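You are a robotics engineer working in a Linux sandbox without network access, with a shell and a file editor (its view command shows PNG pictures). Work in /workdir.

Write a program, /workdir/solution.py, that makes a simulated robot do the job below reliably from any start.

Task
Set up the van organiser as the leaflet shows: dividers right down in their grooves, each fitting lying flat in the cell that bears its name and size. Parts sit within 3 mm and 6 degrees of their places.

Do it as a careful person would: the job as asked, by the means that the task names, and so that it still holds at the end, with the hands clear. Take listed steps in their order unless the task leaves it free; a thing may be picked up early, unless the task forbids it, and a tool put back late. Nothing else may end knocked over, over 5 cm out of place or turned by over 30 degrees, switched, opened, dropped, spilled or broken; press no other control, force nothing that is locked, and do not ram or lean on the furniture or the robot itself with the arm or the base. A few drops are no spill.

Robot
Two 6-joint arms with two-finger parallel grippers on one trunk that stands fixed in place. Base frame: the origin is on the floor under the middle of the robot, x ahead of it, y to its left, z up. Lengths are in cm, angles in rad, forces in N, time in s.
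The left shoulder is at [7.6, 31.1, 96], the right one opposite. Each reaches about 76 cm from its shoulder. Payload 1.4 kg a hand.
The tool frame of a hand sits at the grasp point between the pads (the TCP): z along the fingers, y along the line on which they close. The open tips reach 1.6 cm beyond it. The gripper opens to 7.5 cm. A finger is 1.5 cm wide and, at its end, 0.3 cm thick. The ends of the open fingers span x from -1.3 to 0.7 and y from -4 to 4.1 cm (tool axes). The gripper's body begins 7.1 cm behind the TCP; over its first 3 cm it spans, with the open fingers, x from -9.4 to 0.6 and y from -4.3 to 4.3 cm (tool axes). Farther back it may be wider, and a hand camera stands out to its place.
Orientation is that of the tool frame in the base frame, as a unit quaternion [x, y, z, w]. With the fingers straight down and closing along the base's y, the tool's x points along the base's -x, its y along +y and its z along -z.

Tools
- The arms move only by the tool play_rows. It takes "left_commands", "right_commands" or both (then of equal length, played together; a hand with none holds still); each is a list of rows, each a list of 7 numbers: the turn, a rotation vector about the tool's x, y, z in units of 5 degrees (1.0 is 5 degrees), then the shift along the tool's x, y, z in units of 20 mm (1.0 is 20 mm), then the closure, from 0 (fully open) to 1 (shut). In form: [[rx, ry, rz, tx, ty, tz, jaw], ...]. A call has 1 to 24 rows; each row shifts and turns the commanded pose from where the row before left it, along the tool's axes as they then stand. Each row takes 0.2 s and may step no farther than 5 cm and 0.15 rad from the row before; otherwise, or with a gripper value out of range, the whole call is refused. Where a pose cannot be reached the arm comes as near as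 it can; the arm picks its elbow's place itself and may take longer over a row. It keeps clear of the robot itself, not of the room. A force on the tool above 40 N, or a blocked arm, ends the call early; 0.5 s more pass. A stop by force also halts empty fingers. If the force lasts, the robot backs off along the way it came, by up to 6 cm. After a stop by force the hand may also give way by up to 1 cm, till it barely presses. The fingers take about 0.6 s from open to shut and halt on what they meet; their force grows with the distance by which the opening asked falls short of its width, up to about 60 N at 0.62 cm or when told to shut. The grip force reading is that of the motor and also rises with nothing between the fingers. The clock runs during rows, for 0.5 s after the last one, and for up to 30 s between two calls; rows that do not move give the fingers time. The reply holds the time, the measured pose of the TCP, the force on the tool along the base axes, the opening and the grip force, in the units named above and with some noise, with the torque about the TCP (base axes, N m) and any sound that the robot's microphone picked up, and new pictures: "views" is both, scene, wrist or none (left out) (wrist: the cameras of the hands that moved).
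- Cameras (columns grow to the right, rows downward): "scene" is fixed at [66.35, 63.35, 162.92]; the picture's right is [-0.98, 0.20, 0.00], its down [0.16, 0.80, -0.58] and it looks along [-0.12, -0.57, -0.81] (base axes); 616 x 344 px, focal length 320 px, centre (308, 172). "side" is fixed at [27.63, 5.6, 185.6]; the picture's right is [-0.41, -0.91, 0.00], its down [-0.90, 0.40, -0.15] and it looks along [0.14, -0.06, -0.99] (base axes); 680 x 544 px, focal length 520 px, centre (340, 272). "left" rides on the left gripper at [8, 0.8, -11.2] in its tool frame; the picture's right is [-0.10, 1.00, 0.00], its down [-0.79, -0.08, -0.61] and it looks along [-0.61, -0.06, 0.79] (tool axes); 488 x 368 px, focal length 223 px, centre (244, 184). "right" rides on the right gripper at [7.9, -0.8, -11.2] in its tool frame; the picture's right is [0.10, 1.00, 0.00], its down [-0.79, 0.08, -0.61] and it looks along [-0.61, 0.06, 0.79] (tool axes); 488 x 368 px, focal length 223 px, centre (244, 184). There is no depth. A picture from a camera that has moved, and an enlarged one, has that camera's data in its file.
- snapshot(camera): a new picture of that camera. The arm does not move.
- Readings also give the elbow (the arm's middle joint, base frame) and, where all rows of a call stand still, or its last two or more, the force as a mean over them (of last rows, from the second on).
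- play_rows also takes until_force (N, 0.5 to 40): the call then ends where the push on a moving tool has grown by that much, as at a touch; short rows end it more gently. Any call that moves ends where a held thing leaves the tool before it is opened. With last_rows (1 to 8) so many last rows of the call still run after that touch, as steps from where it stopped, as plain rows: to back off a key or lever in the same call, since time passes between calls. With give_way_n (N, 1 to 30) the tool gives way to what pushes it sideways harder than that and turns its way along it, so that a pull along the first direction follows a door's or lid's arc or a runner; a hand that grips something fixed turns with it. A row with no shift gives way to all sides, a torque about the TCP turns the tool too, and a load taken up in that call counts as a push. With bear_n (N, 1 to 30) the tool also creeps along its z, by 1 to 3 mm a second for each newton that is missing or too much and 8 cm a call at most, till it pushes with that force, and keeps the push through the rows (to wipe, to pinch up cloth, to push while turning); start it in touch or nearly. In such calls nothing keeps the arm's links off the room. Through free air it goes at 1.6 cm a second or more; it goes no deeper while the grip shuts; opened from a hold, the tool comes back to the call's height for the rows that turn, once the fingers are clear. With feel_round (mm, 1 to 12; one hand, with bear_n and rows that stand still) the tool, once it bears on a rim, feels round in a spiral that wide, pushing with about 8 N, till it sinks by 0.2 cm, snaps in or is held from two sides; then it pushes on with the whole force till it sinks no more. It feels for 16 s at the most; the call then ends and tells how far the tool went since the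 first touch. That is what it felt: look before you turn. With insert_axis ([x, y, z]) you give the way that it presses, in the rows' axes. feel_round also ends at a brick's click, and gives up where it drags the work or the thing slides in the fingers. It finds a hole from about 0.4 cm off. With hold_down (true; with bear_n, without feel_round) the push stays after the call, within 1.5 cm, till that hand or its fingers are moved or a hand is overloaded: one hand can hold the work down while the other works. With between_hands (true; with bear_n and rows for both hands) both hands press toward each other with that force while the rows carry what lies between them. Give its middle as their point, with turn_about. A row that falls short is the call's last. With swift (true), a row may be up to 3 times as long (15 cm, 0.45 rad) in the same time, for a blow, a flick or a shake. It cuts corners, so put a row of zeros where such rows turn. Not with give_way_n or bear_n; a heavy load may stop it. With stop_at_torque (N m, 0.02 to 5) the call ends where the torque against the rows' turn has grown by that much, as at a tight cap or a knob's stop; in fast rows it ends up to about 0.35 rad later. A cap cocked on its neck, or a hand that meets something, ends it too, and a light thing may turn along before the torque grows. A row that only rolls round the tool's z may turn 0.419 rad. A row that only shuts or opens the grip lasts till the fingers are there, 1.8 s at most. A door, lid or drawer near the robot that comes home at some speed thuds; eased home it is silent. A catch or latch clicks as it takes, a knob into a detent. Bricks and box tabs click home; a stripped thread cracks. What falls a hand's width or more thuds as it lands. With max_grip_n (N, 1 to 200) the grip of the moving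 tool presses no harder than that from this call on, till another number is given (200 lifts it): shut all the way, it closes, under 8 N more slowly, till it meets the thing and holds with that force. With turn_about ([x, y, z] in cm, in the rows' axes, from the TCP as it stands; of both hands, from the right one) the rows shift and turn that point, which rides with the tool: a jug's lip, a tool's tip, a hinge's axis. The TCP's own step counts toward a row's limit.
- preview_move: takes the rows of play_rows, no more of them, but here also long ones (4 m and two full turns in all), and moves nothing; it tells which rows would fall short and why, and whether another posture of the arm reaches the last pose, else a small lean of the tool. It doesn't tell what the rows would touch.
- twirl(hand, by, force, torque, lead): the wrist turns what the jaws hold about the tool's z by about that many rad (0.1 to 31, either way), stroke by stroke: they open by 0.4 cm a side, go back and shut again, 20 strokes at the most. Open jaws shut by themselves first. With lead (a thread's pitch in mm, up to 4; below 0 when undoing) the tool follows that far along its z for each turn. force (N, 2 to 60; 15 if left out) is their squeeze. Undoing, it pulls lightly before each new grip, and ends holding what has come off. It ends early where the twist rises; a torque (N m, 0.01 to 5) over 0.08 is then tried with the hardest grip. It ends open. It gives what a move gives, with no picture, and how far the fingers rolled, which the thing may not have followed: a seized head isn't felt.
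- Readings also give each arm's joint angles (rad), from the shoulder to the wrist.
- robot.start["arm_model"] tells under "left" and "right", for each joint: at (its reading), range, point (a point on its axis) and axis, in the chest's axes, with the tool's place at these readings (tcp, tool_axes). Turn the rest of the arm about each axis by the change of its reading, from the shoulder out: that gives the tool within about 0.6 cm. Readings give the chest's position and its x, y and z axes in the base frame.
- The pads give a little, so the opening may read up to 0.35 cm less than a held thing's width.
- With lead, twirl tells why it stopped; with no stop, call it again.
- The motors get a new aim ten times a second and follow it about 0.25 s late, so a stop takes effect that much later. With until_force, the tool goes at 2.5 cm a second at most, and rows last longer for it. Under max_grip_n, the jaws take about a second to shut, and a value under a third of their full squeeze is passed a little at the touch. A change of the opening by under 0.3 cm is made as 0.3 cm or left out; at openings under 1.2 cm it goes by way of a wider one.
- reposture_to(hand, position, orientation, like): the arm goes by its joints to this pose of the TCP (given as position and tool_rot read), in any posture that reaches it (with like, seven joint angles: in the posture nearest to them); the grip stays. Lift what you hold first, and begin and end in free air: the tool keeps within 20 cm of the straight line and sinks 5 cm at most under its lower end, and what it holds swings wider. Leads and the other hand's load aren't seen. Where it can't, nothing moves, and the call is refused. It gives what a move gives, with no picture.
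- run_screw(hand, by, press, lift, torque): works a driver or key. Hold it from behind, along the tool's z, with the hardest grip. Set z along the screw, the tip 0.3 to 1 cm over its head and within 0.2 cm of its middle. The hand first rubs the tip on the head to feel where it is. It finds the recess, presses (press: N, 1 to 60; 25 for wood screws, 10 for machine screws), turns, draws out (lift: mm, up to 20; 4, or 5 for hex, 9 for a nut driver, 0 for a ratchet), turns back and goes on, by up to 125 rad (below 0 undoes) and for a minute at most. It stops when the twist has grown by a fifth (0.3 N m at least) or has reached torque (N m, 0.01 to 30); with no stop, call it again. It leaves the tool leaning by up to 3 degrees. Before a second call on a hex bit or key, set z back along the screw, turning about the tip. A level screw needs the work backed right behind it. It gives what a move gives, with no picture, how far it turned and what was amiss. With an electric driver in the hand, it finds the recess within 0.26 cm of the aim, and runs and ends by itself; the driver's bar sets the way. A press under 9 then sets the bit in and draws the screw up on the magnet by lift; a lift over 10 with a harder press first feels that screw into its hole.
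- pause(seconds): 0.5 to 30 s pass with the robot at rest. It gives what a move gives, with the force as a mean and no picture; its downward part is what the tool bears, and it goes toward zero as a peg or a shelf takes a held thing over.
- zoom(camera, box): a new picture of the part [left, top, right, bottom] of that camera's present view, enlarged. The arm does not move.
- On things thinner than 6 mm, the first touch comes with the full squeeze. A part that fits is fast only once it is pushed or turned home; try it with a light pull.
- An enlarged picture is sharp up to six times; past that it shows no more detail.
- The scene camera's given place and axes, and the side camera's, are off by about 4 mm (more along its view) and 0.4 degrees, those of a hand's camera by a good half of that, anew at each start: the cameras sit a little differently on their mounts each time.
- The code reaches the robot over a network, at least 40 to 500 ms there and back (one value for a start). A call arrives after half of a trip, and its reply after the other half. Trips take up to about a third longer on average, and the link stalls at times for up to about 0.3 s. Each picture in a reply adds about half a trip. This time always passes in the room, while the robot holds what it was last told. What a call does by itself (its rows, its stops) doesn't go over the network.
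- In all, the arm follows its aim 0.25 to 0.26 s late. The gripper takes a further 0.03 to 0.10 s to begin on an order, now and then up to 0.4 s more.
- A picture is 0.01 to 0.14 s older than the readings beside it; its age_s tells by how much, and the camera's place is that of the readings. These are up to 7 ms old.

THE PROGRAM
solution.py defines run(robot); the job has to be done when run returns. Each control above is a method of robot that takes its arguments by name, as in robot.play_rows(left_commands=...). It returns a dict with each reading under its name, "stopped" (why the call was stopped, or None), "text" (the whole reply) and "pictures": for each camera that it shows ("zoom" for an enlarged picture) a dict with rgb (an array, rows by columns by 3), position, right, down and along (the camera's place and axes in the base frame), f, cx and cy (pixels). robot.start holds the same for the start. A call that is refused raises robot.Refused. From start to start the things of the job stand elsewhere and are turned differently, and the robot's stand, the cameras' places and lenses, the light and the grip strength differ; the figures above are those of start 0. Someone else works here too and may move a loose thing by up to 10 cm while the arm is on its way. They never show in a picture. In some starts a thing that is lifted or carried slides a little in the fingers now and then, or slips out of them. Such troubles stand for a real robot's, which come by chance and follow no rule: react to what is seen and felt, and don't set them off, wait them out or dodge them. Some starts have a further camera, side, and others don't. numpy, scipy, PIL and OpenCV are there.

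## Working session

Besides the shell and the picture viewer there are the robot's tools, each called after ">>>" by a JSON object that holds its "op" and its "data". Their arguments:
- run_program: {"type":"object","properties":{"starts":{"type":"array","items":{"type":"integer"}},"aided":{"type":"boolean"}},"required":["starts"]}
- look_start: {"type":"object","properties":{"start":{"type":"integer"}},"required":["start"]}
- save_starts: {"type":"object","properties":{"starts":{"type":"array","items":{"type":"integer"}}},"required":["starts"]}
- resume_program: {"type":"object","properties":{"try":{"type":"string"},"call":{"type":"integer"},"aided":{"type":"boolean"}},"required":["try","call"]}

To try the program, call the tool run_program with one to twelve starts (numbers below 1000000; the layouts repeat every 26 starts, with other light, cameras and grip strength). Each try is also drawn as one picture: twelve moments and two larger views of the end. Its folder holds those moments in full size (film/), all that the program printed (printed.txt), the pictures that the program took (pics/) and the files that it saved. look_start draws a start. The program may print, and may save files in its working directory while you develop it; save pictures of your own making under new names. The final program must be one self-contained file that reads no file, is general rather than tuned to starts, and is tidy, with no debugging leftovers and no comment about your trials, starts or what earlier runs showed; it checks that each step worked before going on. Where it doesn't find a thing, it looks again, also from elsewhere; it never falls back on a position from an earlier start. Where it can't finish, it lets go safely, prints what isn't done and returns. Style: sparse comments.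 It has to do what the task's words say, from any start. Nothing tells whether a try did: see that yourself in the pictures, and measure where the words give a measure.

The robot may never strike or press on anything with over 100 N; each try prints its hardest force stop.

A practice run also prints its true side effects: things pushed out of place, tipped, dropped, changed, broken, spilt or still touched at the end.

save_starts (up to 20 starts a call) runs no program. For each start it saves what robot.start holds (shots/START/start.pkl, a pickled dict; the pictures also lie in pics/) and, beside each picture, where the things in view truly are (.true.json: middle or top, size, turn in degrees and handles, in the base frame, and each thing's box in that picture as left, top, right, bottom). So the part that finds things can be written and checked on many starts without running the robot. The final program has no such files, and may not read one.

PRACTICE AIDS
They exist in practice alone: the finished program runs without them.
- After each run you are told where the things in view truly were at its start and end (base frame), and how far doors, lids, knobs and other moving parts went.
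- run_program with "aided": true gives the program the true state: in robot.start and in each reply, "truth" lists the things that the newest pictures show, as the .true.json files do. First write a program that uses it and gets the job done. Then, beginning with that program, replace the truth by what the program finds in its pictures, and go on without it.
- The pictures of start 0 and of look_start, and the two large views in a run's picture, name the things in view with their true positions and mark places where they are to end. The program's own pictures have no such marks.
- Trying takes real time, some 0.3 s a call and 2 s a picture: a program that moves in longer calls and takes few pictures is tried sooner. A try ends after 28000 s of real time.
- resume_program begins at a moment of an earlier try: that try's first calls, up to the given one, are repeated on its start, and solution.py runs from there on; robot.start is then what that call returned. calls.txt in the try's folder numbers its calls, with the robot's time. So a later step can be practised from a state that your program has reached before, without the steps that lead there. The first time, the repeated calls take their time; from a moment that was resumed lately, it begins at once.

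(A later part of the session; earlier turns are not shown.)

```bash
cd /workdir && grep -n -A12 "^spots" runs/033_start153/log.txt | head -40; grep -n "TROUBLE\|MOVED\|LOST\|FIND\|MISSING\|REFUS\|SHOVED\|TIGHT\|CRASH\|^MET\|^LAG\|^PUT\|ROUND" runs/033_start153/log.txt | cut -c1-200
```

```text
27:spots [[-16.2 -27.7   1.2  28.9  22.4  15.9  12.6  23.9  17.   12.9  -0.5]
28- [ -2.8 -41.9   1.1  17.2  22.   16.5  12.8  15.8  17.5  12.3   9.2]
29- [ -0.8 -25.8   1.   10.7  11.    9.3   8.4  20.3  15.9  11.4   9.1]
30- [ 14.8  34.2   0.9  -1.8   3.8  13.3   8.2  -1.3   6.9  12.5   8.6]
31- [  8.  -28.6   1.   -1.8   7.3   7.4   7.    7.   14.6  10.5   8.4]
32- [-11.4 -42.6   0.7  -1.8  -1.4   8.5  12.6  -1.3  -1.    9.1   9.2]
33- [ 18.3 -31.1  -0.2  -1.8  -1.4   7.2   4.5  -1.3  -1.   12.1   5.5]
34- [  6.   28.7   1.   -1.8  -1.4  -1.   -0.8  -1.3  -1.   -0.7   2.9]
35- [-18.3 -27.6  -0.2  14.6   8.1  13.6  12.6  12.1  17.2  12.4   8.4]]
36-      look right no tray [0 0 0 0] 
37-    1 inspect coupling 22 0.93 d [ 1.6 -2.6  5.6 -0.  -0.1 -1.4] ERR [-2.  -2.5 -0. ] yaw -0.3 tilt 0/0
38-      look right no tray [ 4  4 50 50] 
39-    2 inspect coupling 15 0.58 d [ 2.   2.2  0.  -0.  -0.  -0. ] ERR [  30.8 -556.6   -0.3] yaw 59.8 tilt 0/0
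44:ROUND
49:PUT divider right 0.7 from [-8.5 23.1  1.8] to [  4.9 -12.    2.2] w 0.2 skew 0.0 gc 0.3 z [ 0.67 -0.   -0.74] 225.6
79:PUT divider right 1.0 from [-8.5 26.4  1.8] to [ 5.  -3.   2.2] w 0.2 skew 0.0 gc 0.4 z [ 0.67  0.   -0.74] 341.4
109:PUT divider right 2.2 from [-8.5 29.9  1.8] to [5.1 6.  2.2] w 0.2 skew 0.0 gc 0.5 z [ 0.72 -0.   -0.7 ] 454.8
139:PUT divider left 1.9 from [-8.5 33.3  1.7] to [-5.2  9.   2.2] w 0.2 skew 0.0 gc 0.3 z [ 0.61 -0.01 -0.79] 553.4
164:PUT divider right 0.2 from [-5.2  9.1  2.2] to [-5.1 -5.9  2.2] w 0.2 skew 0.0 gc 0.1 z [ 0.44  0.   -0.9 ] 629.5
195:PUT divider left 0.9 from [-8.5 36.7  1.8] to [-5.2  3.   2.2] w 0.2 skew 0.0 gc 0.5 z [ 0.77  0.   -0.64] 721.0
225:PUT divider left 0.5 from [-8.5 40.1  1.7] to [-5.3 12.1  2.2] w 0.2 skew 0.0 gc 0.2 z [ 0.56  0.01 -0.83] 825.5
253:PUT cross 22 right 4.0 from [-16.  -27.4   1.3] to [ 4.7 12.   1.7] w 2.596 skew 0.0 gc 2.6 z [-0.1  -0.51 -0.85] 905.9
271:PUT cross 22 right 4.7 from [ 4.4 11.9  1.7] to [ 4.8 12.1  1.7] w 2.596 skew 0.0 gc 2.6 z [ 0.26  0.45 -0.85] 983.8
288:PUT tee 22 right 2.1 from [ -4.1 -41.9   1.3] to [3.5 1.6 1.7] w 2.596 skew 0.0 gc 1.7 z [ 0.57  0.28 -0.77] 1051.0
303:LAG left [ 0.25  2.89 -3.53  0.22  0.79 -0.96] [ 0.3   1.05  0.99  0.68  1.73 -1.82]
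306:PUT elbow 22 left 9.4 from [16.2 33.4  1.3] to [-12.7  10.    1.3] w 2.596 skew 0.0 gc 1.2 z [ 0.73  0.16 -0.67] 1115.2
307:LAG left [-0.53  3.01 -3.63 -0.1   0.67  1.11] [0.22 1.13 0.97 0.27 1.91 0.56]
310:LAG left [-0.55  3.12 -3.95  0.14  0.7   1.31] [0.22 1.19 0.95 0.23 1.93 0.58]
313:LAG left [-0.21  2.85 -3.8   2.41 -1.   -0.76] [0.22 1.27 0.9  0.2  1.93 0.58]
316:LAG left [-0.36 -0.97 -4.17  2.59 -0.83 -0.93] [0.22 1.18 0.88 0.32 1.91 0.58]
317:LAG left [-0.54 -0.94 -3.96  2.42 -1.03 -1.01] [0.22 1.12 0.77 0.49 1.91 0.58]
325:PUT elbow 22 right 2.4 from [-13.    9.3   1.3] to [ 3.6 -6.1  1.7] w 2.596 skew 0.0 gc 0.8 z [ 0.28 -0.44 -0.85] 1173.1
341:PUT elbow 22 right 2.0 from [ 3.5 -6.5  1.7] to [ 3.6 -6.2  1.7] w 2.596 skew 0.0 gc 1.0 z [ 0.45 -0.   -0.89] 1242.7
358:PUT coupling 22 right 1.8 from [-11.2 -42.3   1.3] to [  5.  -14.9   1.7] w 2.596 skew 0.0 gc 0.6 z [ 0.27 -0.17 -0.95] 1291.5
379:PUT cross 15 right 2.1 from [ -1.  -25.6   1. ] to [ -5.2 -12.1   1.4] w 1.93 skew 0.0 gc 1.1 z [ 0.13  0.   -0.99] 1365.7
469:PUT elbow 15 right 6.9 from [ 19.9 -30.1  -0.2] to [ -7.6 -27.5   1. ] w 1.93 skew 0.0 gc 1.6 z [ 0.69 -0.3  -0.66] 1663.0
483:PUT elbow 15 right 2.0 from [ -7.6 -27.5   1. ] to [-6.7  8.8  1.4] w 1.93 skew 0.0 gc 1.1 z [ 0.17 -0.29 -0.94] 1718.2
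499:PUT elbow 15 right 2.1 from [-6.7  8.5  1.4] to [-6.8  8.9  1.4] w 1.93 skew 0.0 gc 1.1 z [-0.    0.33 -0.94] 1770.0
522:PUT coupling 15 right 4.9 from [  9.3 -27.2   1. ] to [-5.4 15.   1.4] w 5.594 skew 0.0 gc 3.9 z [ 0.76 -0.01 -0.65] 1840.9
528:TROUBLE coupling 15 the hand met something
530:MOVED small tee [  7.9 -28.1   1. ] -> [  8.3 -28.4   1. ] 0 94.0
536:PUT coupling 15 right 6.2 from [  9.8 -27.4   1. ] to [-5.4 15.   1.4] w 1.93 skew 0.0 gc 2.0 z [ 0.31 -0.49 -0.82] 1901.4
542:TROUBLE coupling 15 the hand met something
544:MOVED small tee [  8.3 -28.4   1. ] -> [  8.7 -28.6   1. ] 0 94.0
550:TROUBLE coupling 15 the hands cannot get at the coupling 15
557:PUT coupling 15 right 7.2 from [ 10.2 -27.6   1. ] to [-5.4 15.   1.4] w 5.594 skew 0.0 gc 3.1 z [ 0.49  0.03 -0.87] 1990.8
563:TROUBLE coupling 15 the hand met something
565:MOVED small tee [  8.7 -28.6   1. ] -> [  9.5 -28.9   1. ] 0 98.0
571:TROUBLE coupling 15 the hands cannot get at the coupling 15
578:TROUBLE coupling 15 the hands cannot get at the coupling 15
585:TROUBLE coupling 15 the hands cannot get at the coupling 15
592:TROUBLE coupling 15 the hands cannot get at the coupling 15
600:ROUND
720:TROUBLE coupling 15 the hands cannot get at the coupling 15
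727:PUT coupling 15 right 12.9 from [ 11.7 -27.6   0.3] to [  0.5 -26.    1. ] w 1.93 skew 0.45 gc 3.6 z [ 0.39 -0.56 -0.73] 2506.5
732:TROUBLE coupling 15 the coupling 15 has gone
739:TROUBLE coupling 15 the hands cannot get at the coupling 15
746:PUT coupling 15 right 16.7 from [ 11.6 -27.6   0.2] to [ -2.5 -24.    1. ] w 1.93 skew 0.35 gc 3.2 z [ 0.34 -0.62 -0.71] 2566.0
749:TROUBLE coupling 15 the coupling 15 has gone
756:PUT coupling 15 right 17.7 from [ 11.7 -27.7   0.3] to [ -3.5 -25.    1. ] w 1.93 skew 0.73 gc 5.8 z [ 0.47 -0.4  -0.79] 2602.8
762:TROUBLE coupling 15 the hand met something
764:MOVED small tee [  9.5 -28.9   1. ] -> [ 10.6 -29.2   1. ] 0 98.0
770:PUT coupling 15 right 19.8 from [ 12.9 -28.    0.3] to [ -3.5 -24.    1. ] w 1.93 skew 0.87 gc 8.2 z [ 0.69 -0.42 -0.58] 2654.2
773:TROUBLE coupling 15 the coupling 15 has gone
780:PUT coupling 15 right 9.0 from [ 12.2 -28.2   1. ] to [-5.5 15.   1.4] w 1.93 skew 0.01 gc 3.2 z [ 0.43 -0.21 -0.88] 2693.4
785:TROUBLE coupling 15 the coupling 15 has gone
792:PUT coupling 15 right 9.1 from [ 12.1 -28.1   1. ] to [ -4.5 -32.    1. ] w 1.93 skew 0.0 gc 2.6 z [ 0.35 -0.1  -0.93] 2737.2
800:MOVED small tee [ 10.6 -29.2   1. ] -> [ -2.8 -31.3   6.7] 22 -120.0
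802:LAG left [ 0.09  3.56 -4.77  0.72  0.87  1.13] [1.03 1.31 0.64 0.2  1.77 1.81]
808:MOVED small tee [ -3.  -31.4   6.5] -> [ -3.  -31.5   2.1] 22 -120.0
812:MOVED small tee [ -3.  -31.5   2.1] -> [ -2.4 -31.9   1. ] 0 -120.0
819:ROUND
937:PUT coupling 15 right 2.7 from [ -4.1 -32.    1. ] to [-5.4 15.   1.4] w 1.93 skew 0.0 gc 1.1 z [-0.16 -0.29 -0.94] 3229.2
943:TROUBLE coupling 15 the hand met something
950:PUT coupling 15 right 4.7 from [ -4.  -32.1   1. ] to [-5.4 15.   1.4] w 5.594 skew 0.0 gc 3.1 z [ 0.39 -0.25 -0.89] 3289.8
956:TROUBLE coupling 15 the hand met something
957:CRASH Traceback (most recent call last):
```

```bash
cd /workdir && sed -n 1,48p runs/033_start153/log.txt | cut -c1-170; sed -n 393,468p runs/033_start153/log.txt | cut -c1-170; cat dev/s1.py; cat dev/v7.py | head -60; cat src/dbgtool.py; ls dev runs | head -150
```

```text
origin [ 56.3 -13.   73.2] [ 56.  -12.5  73.2]
      look right [ 0.41 -8.53 -1.17] [367 367 482 482] 
      look right [2.13 4.09 0.01] [366 368 480 482] 
      look right [ 0.56  0.31 -1.36] [456 456 575 575] 
      look right [-2.25  0.19 -1.44] [311 315 443 452] 
      look right [-1.05 -0.18  0.24] [371 375 491 495] 
      look right [-2.66 -0.6  -1.54] [339 345 470 482] 
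      look right [ 1.68  0.57 -0.32] [361 362 478 479] 
      look right no tray [0 0 0 0] 
      look right no tray [0 0 0 0] 
      look right no tray [ 45  69  92 116] 
      look right no tray [0 0 0 0] 
      look right [-2.19 -0.18 -1.22] [380 380 428 428] 
      look left [-5.33 -1.14 -1.11] [441 441 574 574] 
      look left [-0.23  1.71  2.17] [457 460 607 613] 
      look left [-3.32 -0.73 -0.6 ] [331 331 426 430] 
      look left [-0.22 -0.1   0.46] [220 220 398 410] 
      look left [-0.36  0.71  0.16] [490 494 632 640] 
      look left [-0.89 -0.03 -1.22] [135 135 287 301] 
      look left [-0.43  0.02 -0.4 ] [336 339 487 491] 
      look left no tray [28 28 73 73] 
      look left no tray [23 23 51 51] 
      look left [ 0.68 -0.61 -0.24] [189 191 280 282] 
      look left no tray [0 0 0 0] 
      look left [ 0.27  0.04 -0.27] [308 314 396 419] 
leaflet 97.986 21.75 3.0 1.0
spots [[-16.2 -27.7   1.2  28.9  22.4  15.9  12.6  23.9  17.   12.9  -0.5]
 [ -2.8 -41.9   1.1  17.2  22.   16.5  12.8  15.8  17.5  12.3   9.2]
 [ -0.8 -25.8   1.   10.7  11.    9.3   8.4  20.3  15.9  11.4   9.1]
 [ 14.8  34.2   0.9  -1.8   3.8  13.3   8.2  -1.3   6.9  12.5   8.6]
 [  8.  -28.6   1.   -1.8   7.3   7.4   7.    7.   14.6  10.5   8.4]
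 [-11.4 -42.6   0.7  -1.8  -1.4   8.5  12.6  -1.3  -1.    9.1   9.2]
 [ 18.3 -31.1  -0.2  -1.8  -1.4   7.2   4.5  -1.3  -1.   12.1   5.5]
 [  6.   28.7   1.   -1.8  -1.4  -1.   -0.8  -1.3  -1.   -0.7   2.9]
 [-18.3 -27.6  -0.2  14.6   8.1  13.6  12.6  12.1  17.2  12.4   8.4]]
      look right no tray [0 0 0 0] 
    1 inspect coupling 22 0.93 d [ 1.6 -2.6  5.6 -0.  -0.1 -1.4] ERR [-2.  -2.5 -0. ] yaw -0.3 tilt 0/0
      look right no tray [ 4  4 50 50] 
    2 inspect coupling 15 0.58 d [ 2.   2.2  0.  -0.  -0.  -0. ] ERR [  30.8 -556.6   -0.3] yaw 59.8 tilt 0/0
      look right no tray [17 17 74 74] 
    3 inspect coupling 15 0.55 d [ 0.1 -1.4 -0.  -0.  -0.   1.9] ERR [  32.3 -556.6   -0.3] yaw 61.7 tilt 0/0
      look right no tray [0 0 0 0] 
    4 inspect coupling 15 0.56 d [ -0.5  -0.9  -1.7   0.4 -15.1   5.2] ERR [  31.7 -557.1   -2.1] yaw 65.1 tilt 15/0
ROUND
      look left [ 0.95 -1.06  0.61] [127 171 251 299] 
      look left [ 0.62  0.22 -0.43] [154 154 210 210] 
    5 inspect divider 0.97 d [-0.4  0.9  0.2 -0.2 -0.   0. ] ERR [-0.4  0.9  0.2] yaw 0.0 tilt 0/0
    6 inspect divider 0.97 d [-0.4  0.9  0.2 -0.2 -0.   0. ] ERR [-0.4  0.9  0.2] yaw 0.0 tilt 0/0
DONE cross 15 1 1417.0
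      look right no tray [ 4  4 48 48] 
    116 inspect tee 15 0.21 d [ 12.4   1.   -0.4   0.   -0.  -11.5] ERR [-274.4    4.7  -12.3] yaw 0.0 tilt 0/0
      look right no tray [ 29  30 158 161] 
    117 inspect tee 15 0.20 d [12.8 -0.9 -0.4  0.  -0.  -9.1] ERR [-275.1    6.   -12.4] yaw 2.4 tilt 0/0
      look right no tray [18 18 44 44] 
    118 inspect tee 15 0.21 d [ -9.3  -7.8  -0.4   0.   -0.  -11.5] ERR [-254.9   17.7  -12.3] yaw -0.0 tilt 0/0
      look right no tray [0 0 0 0] 
      look right [-0.28 -0.95 -1.93] [ 90  94 157 161] 
      look right [ 1.01 -1.25  0.34] [ 94 101 185 197] 
      look right [ 1.43 -1.43 -1.  ] [ 46  50 231 246] 
      look right no tray [ 1  3 61 67] 
    cover cross 22 0.7 0.0
    cover tee 22 0.845 0.005
    cover elbow 22 0.632 0.022
    cover coupling 22 0.721 0.392
    cover cross 15 0.479 1.035
    cover elbow 15 0.838 0.158
    cover coupling 15 0.806 0.468
    stray tee 15 [  6.5 -28.    1.4] 0.075 [  6.99 -28.34   2.08]
    stray tee 15 [  9.5 -32.    1.4] 0.073 [  6.88 -28.36   2.11]
    stray tee 15 [  9.5 -17.5   2. ] -0.084 [  9.62 -15.58   1.7 ]
    stray tee 15 [ 13.5 -29.   -0.4] 0.041 [  7.39 -28.06   2.13]
      look right [ 1.47 -0.05  0.02] [210 213 283 286] 
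      look right no tray [ 6 11 42 47] 
      look right no tray [0 0 0 0] 
      look right [-1.82  0.82 -0.55] [112 112 187 187] 
      look right no tray [0 0 0 0] 
      look right [-0.03 -0.82  0.32] [242 256 325 339] 
      look left [-0.48  0.32  0.15] [128 129 284 286] 
      look left no tray [13 13 58 58] 
      look left no tray [ 9  9 46 46] 
      look left [ 0.33 -0.34 -0.49] [ 44  44 142 142] 
      look left no tray [0 0 0 0] 
      look left [ 0.26  0.16 -0.18] [151 151 237 259] 
    cover cross 22 0.567 1.731
    cover tee 22 0.828 1.611
    cover elbow 22 0.795 1.217
    cover coupling 22 0.809 1.849
    cover cross 15 0.488 2.209
    cover elbow 15 0.709 1.154
    cover coupling 15 0.833 2.422
    stray tee 15 [ 5.5 28.   1.4] 0.119 [ 5.39 28.24  2.2 ]
    stray tee 15 [  6.5 -28.    1.4] -0.01 [  7.19 -28.43   1.79]
    stray tee 15 [  9.5 -32.    1.4] -0.018 [  7.24 -28.39   1.81]
    stray tee 15 [ 9.5 31.   1.4] 0.112 [ 5.07 28.25  2.3 ]
      look right [-0.1   0.6  -0.23] [154 163 295 318] 
      look right no tray [12 12 67 70] 
      look right no tray [0 0 0 0] 
      look right no tray [21 22 67 68] 
      look right no tray [  2   7 137 148] 
      look right [ 0.03 -0.94 -0.48] [243 255 328 340] 
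      look left [0.44 0.27 1.72] [ 88  90 236 258] 
      look left [ 1.51 -0.19 -1.37] [ 60  65 242 264] 
      look left no tray [0 0 0 0] 
      look left [-0.5  -0.09 -0.22] [ 69  69 160 160] 
      look left no tray [ 0  0 60 60] 
      look left no tray [ 25  25 111 112] 
    cover cross 22 0.512 2.589
    cover tee 22 0.859 3.02
    cover elbow 22 0.796 2.313
    cover coupling 22 0.807 2.419
    cover cross 15 0.479 2.524
    cover elbow 15 0.721 2.575
    cover coupling 15 0.824 3.807
    stray tee 15 [ 5.5 28.   1.4] 0.028 [ 5.26 28.28  2.04]
    stray tee 15 [  6.5 -28.    1.4] -0.057 [  7.2  -28.42   1.51]
    stray tee 15 [  9.5 -32.    1.4] -0.054 [  7.18 -28.48   1.83]
    stray tee 15 [ 9.5 31.   1.4] 0.021 [ 5.31 27.97  1.91]
DONE tee 15 0 1620.8
      look right no tray [0 0 0 0] 
    119 inspect elbow 15 0.75 d [-1.7 -3.6 -0.  -0.   0.1  0.9] ERR [ 0.8 -1.  -0.4] yaw 0.3 tilt 0/0
      look right no tray [0 0 0 0] 
    120 inspect elbow 15 0.68 d [-0.1 -0.5  0.   0.  -0.  -0.2] ERR [ 0.4 -0.7 -0.4] yaw 0.2 tilt 0/0
      look right no tray [0 0 0 0] 
    121 inspect elbow 15 0.72 d [ 0.7  0.1  0.   0.  -0.  -0. ] ERR [ 0.6 -1.7 -0.4] yaw 0.3 tilt 0/0
import sys,re,glob,numpy as np
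np.set_printoptions(precision=1,suppress=True,linewidth=200)
num=lambda s:np.array(s.split(),float)
rows=[]
for run in sys.argv[1:]:
  for fn in sorted(glob.glob(f'/workdir/runs/{run}*/log.txt')):
    put=None;down=None
    for n,l in enumerate(open(fn)):
        if l.startswith('PUT'): put=l;down=None
        elif l.startswith('    down'): down=l
        elif ' grip ' in l: grip=l
        elif down and ' inspect ' in l:
            m=re.match(r'PUT (\w+ \d+) (\w+) \S+ from \[(.*?)\] to \[(.*?)\] w (\S+) .*z \[(.*?)\]',put)
            d=num(re.search(r'd \[(.*?)\]',l)[1]);e=re.search(r'ERR \[(.*?)\].*tilt (\S+) tray \[(.*?)\]',l)
            g=re.search(r'ERR \[(.*?)\] yaw (\S+) tilt (\S+) tray \[(.*?)\]',grip)
            if e: rows.append((m[1],fn.split('/')[3][4:],n,m[2],m[5],num(m[6]),d[[0,1,5]],num(e[1])[:2]-num(e[3]),e[2],(num(g[1])[:2]-num(g[4]),g[2],g[3]) if g else '',down.strip()[5:]))
            down=None
for r in sorted(rows,key=lambda r:r[0]): print(*r[:5],'z',r[5],'d',r[6],'err',r[7],r[8],'grip',*r[9],r[10])
from v3 import *
import glob,os,importlib.util,builtins
builtins.dbg=lambda *a:None
spec=importlib.util.spec_from_file_location('old','/tmp/d_view_old.py');old=importlib.util.module_from_spec(spec);spec.loader.exec_module(old)
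def stream(run):
    with open(f'/workdir/runs/{run}/dump.pkl','rb') as f:
        while True:
            try: yield pickle.load(f)
            except EOFError: return
rng=np.random.default_rng(1);R=[]
fixed=[Solid.upright(b) for b in (BOARD,TABLE)]+list(TRAY)
for run in sorted(os.path.basename(p) for p in glob.glob('/workdir/runs/029_*')):
    if run[-3:] in ('135','146'): continue
    for d in stream(run):
        if d[0]=='look': last=d
        if d[0]=='note' and d[7] in ('inspect','home') and 'div' not in d[8] and d[11]>0.65 and rng.random()<0.3:
            _,pic,pose,mount,width,truth,n,tag,name,p0,P,share,others=d
            f=model(name);sol=fixed+[s for nm,p in others if p is not None for s in model(nm).solids(p)]
            start=flat(*P[:3,3])@flat(*rng.normal(0,0.6,2),0,rng.normal(0,0.15))@flat(*-P[:3,3])@P
            row=[abs(P[0,3])<9 and abs(P[1,3])<18]
            for V in (old.View,View):
                v=V(pic,pose,mount,width);v.whole=V(last[5],pose,mount,width)
                Q,s=fit_part(f,start,[v],sol,ROUGH+FINE,SLID)
                row+=[norm(Q[:3,3]-P[:3,3]),s]
            R.append(row)
R=np.array(R)
for k in (1,0):
    r=R[R[:,0]==k];print('tray' if k else 'board',len(r),'old ok %.3f share %.3f  new ok %.3f share %.3f'%((r[:,1]<0.15).mean(),r[:,2].mean(),(r[:,3]<0.15).mean(),r[:,4].mean()))
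import pickle, numpy as np, builtins
from PIL import Image
np.set_printoptions(precision=2,suppress=True,linewidth=200)
_f=None
def dbg(*a):
    global _f
    if _f is None: _f=open('log.txt','a')
    print(*[round(float(x),3) if isinstance(x,(float,np.floating)) else x for x in a],file=_f,flush=True)
def dump(*a):
    with open('dump.pkl','ab') as f: pickle.dump(a,f)
def loads(run):
    out=[]
    with open(f'/workdir/runs/{run}/dump.pkl','rb') as f:
        while True:
            try: out.append(pickle.load(f))
            except EOFError: return out
builtins.dbg=dbg;builtins.dump=dump
dev:
__pycache__
aik.py
ba.py
build.py
cal.pkl
cal1.py
cal2.pkl
cal2.py
cal3.py
common.py
data.py
ed.py
ex.py
h1.py
inject_off.py
kin.py
log.txt
m1.py
m2.py
mont.py
ns.py
p1.py
p2.py
p3.py
p4.py
p5.py
p6.py
p7.py
prof.py
q1.py
q2.py
q3.py
q4.py
r1.py
r2.py
r3.py
r4.py
rig.py
s1.py
solution_028.py
t1.py
t10.py
t11.py
t2.py
t3.py
t4.py
t5.py
t6.py
t7.py
t8.py
t9.py
trayfit0.py
u1.py
u2.py
v1.py
v2.py
v3.py
v4.py
v5.py
v6.py
v7.py
v8.py
vis0.py
wrap.py
zs.py

runs:
003_start0
004_start0
005_start0
006_start0
006_start1
006_start6
007_start0
008_start6
009_start6
010_start6
011_start0
011_start12
011_start2
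011_start25
011_start4
011_start9
012_start4
012_start9
013_start1
013_start17
013_start5
013_start9
014_start4
014_start9
015_start4
015_start9
016_start4
016_start9
017_start9
018_start3
018_start7
019_start1
019_start22
019_start4
019_start8
020_start1
020_start3
020_start6
020_start8
021_start1
021_start10
021_start13
021_start21
021_start22
021_start23
021_start25
021_start8
022_start23
023_start23
024_start22
025_start22
026_start0
026_start11
026_start2
026_start39
026_start4
026_start48
026_start49
026_start5
026_start6
026_start9
027_start29
027_start33
027_start38
027_start40
027_start41
027_start42
027_start43
027_start44
027_start45
027_start46
027_start50
027_start65
028_start104
028_start105
028_start111
028_start112
028_start114
028_start117
028_start120
028_start125
028_start126
```

```bash
cd /workdir && cat dev/v3.py | head -60; cat src/d_view.py | sed -n 1,130p; ls -la runs/033_start153/ runs/029_start111 runs/027_start29 | head -50; nproc
```

```text
import sys
sys.path[:0]=['/workdir/src','/workdir/dev']
from dbgtool import *
from h_job import *
import pickle
MODELS={}
def model(nm):
    if nm not in MODELS: MODELS[nm]=Divider(np.eye(4)) if 'div' in nm else Fitting(nm.split()[0],int(nm.split()[1]))
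    return MODELS[nm]
def labelled(item):
    run,pic,pose,mount,width,parts=item
    v=View(pic,pose,mount,width);walls=[s for s in TRAY if s.bounds[1,2]>1]
    div=[s for nm,p in parts if p is not None and 'div' in nm for s in model(nm).solids(p)]
    fit=[(nm,p) for nm,p in parts if p is not None and 'div' not in nm]
    allf=silhouette(v,[s for nm,p in fit for s in model(nm).solids(p)])
    zone=(v.grounds[0][2]<-0.4)&(v.covered<.1)
    masks=[]
    for nm,p in fit:
        if abs(p[0,3])<9 and abs(p[1,3])<18:
            way=v.eye-p[:3,3]
            front=[s for s in walls+div if dot(np.clip(p[:3,3],*s.bounds)[:2]-p[:2,3],way[:2])>0]
            m=(cv2.erode(silhouette(v,model(nm).solids(p)),np.ones((3,3)))>0)&(cv2.dilate(silhouette(v,front),np.ones((3,3)))==0)&zone
            if m.sum()>150: masks.append(m)
    neg=zone&(cv2.dilate(allf,np.ones((7,7)))==0)
    return v,zone,masks,neg
def items(): return pickle.load(open('/tmp/traypix.pkl','rb'))
if __name__=='__main__':
    rng=np.random.default_rng(0);X=[]
    for k,item in enumerate(items()):
        v,zone,masks,neg=labelled(item)
        if not masks or zone.sum()<2000: continue
        outside,(wood,green,blue)=v.grounds
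        L=np.log(cv2.GaussianBlur(v.rgb,(0,0),0.6).mean(-1)+2)
        z=zone&(v.yellow<0)
        thin=np.ones((int(0.4*v.f/v.eye[2])+1,)*2)
        label=(L-cv2.morphologyEx(L,cv2.MORPH_OPEN,thin))>0.15
        F=np.dstack([v.tint-blue,v.tint-np.median(v.tint[z],0),v.tint-wood,L-np.median(L[z]),L-np.percentile(L[z],75),v.yellow])
        for y,m in [(1,m) for m in masks]+[(0,neg&~label)]*len(masks):
            f=F[m];X.append(np.c_[f[rng.integers(len(f),size=150)],np.full(150,y),np.full(150,k)])
    np.save('/tmp/trayfeat.npy',np.vstack(X))
from c_arm import *  #DEV

# ---------------------------------------------------------------- pictures

def sample(image, uv):
    """Interpolated values of an image at any array of pixel places."""
    places = (np.clip(uv, -9, 9000).reshape(-1, 2) - 0.5).astype(np.float32)
    padded = np.r_[places, np.zeros((1000 - len(places) % 1000, 2), np.float32)].reshape(-1, 1000, 2)
    values = cv2.remap(image, padded, None, cv2.INTER_LINEAR, borderMode=cv2.BORDER_REPLICATE)
    return values.reshape(-1, *image.shape[2:])[:len(places)].reshape(uv.shape[:-1] + image.shape[2:])


def paint(mask, uv, value=1):
    hull = cv2.convexHull(np.round(np.clip(uv - 0.5, -4000, 4000) * 8).astype(np.int32))
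    cv2.fillConvexPoly(mask, hull, value, shift=3)


class View:
    """A picture, the pose of its camera and the pixels that the robot's own hand covers."""

    def __init__(self, picture, pose, mount=None, width=0.0, tray=np.eye(4)):
        self.rgb = picture['rgb'].astype(np.float32)
        self.f, self.centre = picture['f'], np.array([picture['cx'], picture['cy']])
        self.size = np.array(self.rgb.shape[1::-1])
        self.pose, self.mount, self.tray = pose, mount, tray
        self.screens = []  # solids that are in the way in this view alone
        self.whole = None  # the view of which this is an enlarged part
        self.covered = np.zeros(self.rgb.shape[:2], np.float32)
        if mount is not None:
            for side in (1, -1):
                corners = finger_corners(width, side)
                for part in zip(corners, corners[1:]):
                    paint(self.covered, self.project(np.vstack(part), mount))
            body = np.array(list(itertools.product((-10, 1.6), (-5.5, 5.5), (-6.6, -9))))
            paint(self.covered, self.project(body, mount))
            self.covered[int(max(0, self.centre[1] + 0.42 * self.f)):] = 1
            grow = int(self.f * 0.015) * 2 + 1
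            self.covered = cv2.dilate(self.covered, np.ones((grow, grow)))

    @property
    def eye(self):
        return self.pose[:3, 3]

    def project(self, points, pose=None):
        local = apply(inv(self.pose if pose is None else pose), points)
        return local[..., :2] / np.maximum(local[..., 2:], 0.5) * self.f + self.centre

    def shows(self, points, border=3):
        uv = self.project(points)
        inside = ((uv > border) & (uv < self.size - border)).all(-1) & ((points - self.eye) @ self.pose[:3, 2] > 2)
        return inside & (sample(self.covered, uv) < 0.1)

    def rays(self):
        u, v = np.meshgrid(*[(np.arange(n) + 0.5 - c) / self.f for n, c in zip(self.size, self.centre)])
        return np.stack([u, v, 0 * u + 1], -1) @ self.pose[:3, :3].T

    def ground(self, z):
        """Where each pixel's ray meets the level z."""
        return self.eye[:2] + self.rays[..., :2] * (z - self.eye[2]) / np.minimum(self.rays[..., 2:], -1e-3)

    def tint(self):
        """Log of red and of blue over green."""
        level = np.log(cv2.GaussianBlur(self.rgb, (0, 0), max(0.6, self.f / 600)) + 2)
        return level[..., ::2] - level[..., 1:2]

    def grounds(self):
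        """How far each pixel lies outside the wood, the table and the tray, and the first two's tints in this light."""
        top, foot, rim = self.ground(0), self.ground(TABLE[1, 2]), self.ground(RIM)
        outer = np.outer((-1, 1), (HALF_X, HALF_Y))
        tray = np.minimum(*[box_distance((xy - self.tray[:2, 3]) @ self.tray[:2, :2], outer) for xy in (top, rim)])
        board = np.minimum(box_distance(top, BOARD[:, :2]), box_distance(foot, BOARD[:, :2]))
        outside = np.maximum(board, -tray), np.maximum(-board, box_distance(foot, BENCH)), tray
        few = np.s_[2::4, 2::4]
        tint, behind = self.tint[few], (foot[few][..., 0] > 16) & (np.abs(foot[few][..., 1]) < 36)
        zones = [(d[few] < -0.4) & (self.covered[few] < 0.1) for d in outside]
        usual = np.array([[0.16, -0.29], [-0.1, -0.14], [-0.19, 0.24]])
        pure = [tint[zone & ~behind & (norm(tint - c, axis=-1) < 0.16)] for zone, c in zip(zones, usual)]
        share = np.array([len(p) / behind.size for p in pure])
        found = np.array([np.median(p, 0) if len(p) else c for p, c in zip(pure, usual)])
        cast = (share * [1, 1, 0.2]) @ (found - usual) / (share @ [1, 1, 0.2] + 0.005)
        blur = 0.4 * self.f / max(self.eye[2], 5)
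        tints = []
        for zone, c, near in zip(zones, np.where(share[:, None] > 0.04, found, usual + cast), (0.06, 0.045)):
            local = c
            for _ in range(4):
                w = np.float32(zone & (norm(tint - local, axis=-1) < near))[..., None]
                total = cv2.GaussianBlur(np.dstack([w * tint, w]), (0, 0), blur)
                wide = ((w * tint).sum((0, 1)) + 30 * c) / (w.sum() + 30)
                local = (total[..., :2] + 0.02 * wide) / (total[..., 2:] + 0.02)
            tints.append(cv2.resize(np.float32(local), tuple(map(int, self.size))))
        return outside, tints

    def grey(self):
        """From 1 where a pixel is grey to -1 where it is the ground that should be there; 0 where that is unknown."""
        outside, (wood, green) = self.grounds
        any_wood = (self.whole or self).grounds[1][0].mean((0, 1))  # a steadier yardstick than the tray's sheeny blue
        unlike = [((self.tint - wood) @ [-0.4, 0.92] - 0.06) / 0.04,
                  ((self.tint - green) @ [0.93, 0.36] - 0.045) / 0.03,
                  ((self.tint - any_wood) @ [0.5, -0.87] + 0.38) / 0.06]
        grey = np.min([np.where(d < 0.5, u, 1) for d, u in zip(outside, unlike)], 0)
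        yellower = np.where(outside[0] < 0.5, wood[..., 1], any_wood[1]) - self.tint[..., 1]
        grey = np.minimum(grey, (0.15 - yellower) / 0.05).clip(-1, 1)
        known = (box_distance(self.ground(TABLE[1, 2]), BENCH) < -0.3) & (self.covered < 0.1)
        return np.float32(grey * known)

    def yellow(self):
        """From 1 where a pixel has the dividers' colour to -1 where it hasn't; 0 where the hand covers it."""
        yellow = np.minimum(-0.75 - self.tint[..., 1], self.tint[..., 0] - 0.05) / 0.1
        return np.float32(yellow.clip(-1, 1) * (self.covered < 0.1))

    def blueness(self):
        rgb = cv2.GaussianBlur(self.rgb, (0, 0), 0.7)
        blue = rgb[..., 2] - rgb[..., 0] > 0.2 * rgb[..., 2] + 3
        return 2 * cv2.morphologyEx(blue.astype(np.float32), cv2.MORPH_CLOSE, np.ones((3, 3))) - 1


def hidden_by(solids, points, eye, margin=0.04):
    """Whether the box round any of the solids hides each point."""
    if not solids:
        return np.zeros(len(points), bool)
    back, half = inv(np.array([s.pose for s in solids])), np.array([s.half for s in solids])[:, None] + margin
    start = apply(back, points)
    way = apply(back, eye[None]) - start
    way = np.where(np.abs(way) < 1e-9, 1e-9, way)
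    a, b = (-half - start) / way, (half - start) / way
runs/027_start29:
total 204388
drwxr-xr-x   5 agent agent      4096 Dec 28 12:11 .
drwxr-xr-x 115 agent agent      4096 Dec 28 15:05 ..
-rw-r--r--   1 agent agent     23557 Jan  1  1970 calls.txt
-rw-r--r--   1 agent agent 207645422 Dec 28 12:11 dump.pkl
drwxr-xr-x   2 agent agent      4096 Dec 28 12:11 film
-rw-r--r--   1 agent agent   1507575 Jan  1  1970 film.png
-rw-r--r--   1 agent agent     39557 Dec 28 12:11 log.txt
drwxr-xr-x   2 agent agent      4096 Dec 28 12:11 n
drwxr-xr-x   2 agent agent     32768 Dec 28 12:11 pics
-rw-r--r--   1 agent agent        40 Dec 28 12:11 printed.txt
-rw-r--r--   1 agent agent        76 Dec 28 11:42 solution.py

runs/029_start111:
total 402632
drwxr-xr-x   5 agent agent      4096 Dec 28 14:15 .
drwxr-xr-x 115 agent agent      4096 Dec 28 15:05 ..
-rw-r--r--   1 agent agent     34337 Jan  1  1970 calls.txt
-rw-r--r--   1 agent agent 410454780 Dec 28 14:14 dump.pkl
drwxr-xr-x   2 agent agent      4096 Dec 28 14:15 film
-rw-r--r--   1 agent agent   1656192 Jan  1  1970 film.png
-rw-r--r--   1 agent agent     66320 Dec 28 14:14 log.txt
drwxr-xr-x   2 agent agent      4096 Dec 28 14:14 n
drwxr-xr-x   2 agent agent     36864 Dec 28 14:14 pics
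-rw-r--r--   1 agent agent        68 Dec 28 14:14 printed.txt
-rw-r--r--   1 agent agent        76 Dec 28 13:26 solution.py

runs/033_start153/:
total 433796
drwxr-xr-x   5 agent agent      4096 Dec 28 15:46 .
drwxr-xr-x 115 agent agent      4096 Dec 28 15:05 ..
-rw-r--r--   1 agent agent     37103 Jan  1  1970 calls.txt
-rw-r--r--   1 agent agent 442441266 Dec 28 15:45 dump.pkl
drwxr-xr-x   2 agent agent      4096 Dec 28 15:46 film
-rw-r--r--   1 agent agent   1557578 Jan  1  1970 film.png
-rw-r--r--   1 agent agent     67865 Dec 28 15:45 log.txt
drwxr-xr-x   2 agent agent     12288 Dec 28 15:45 n
drwxr-xr-x   2 agent agent     49152 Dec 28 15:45 pics
-rw-r--r--   1 agent agent        66 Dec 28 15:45 printed.txt
-rw-r--r--   1 agent agent        76 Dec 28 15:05 solution.py
2
```

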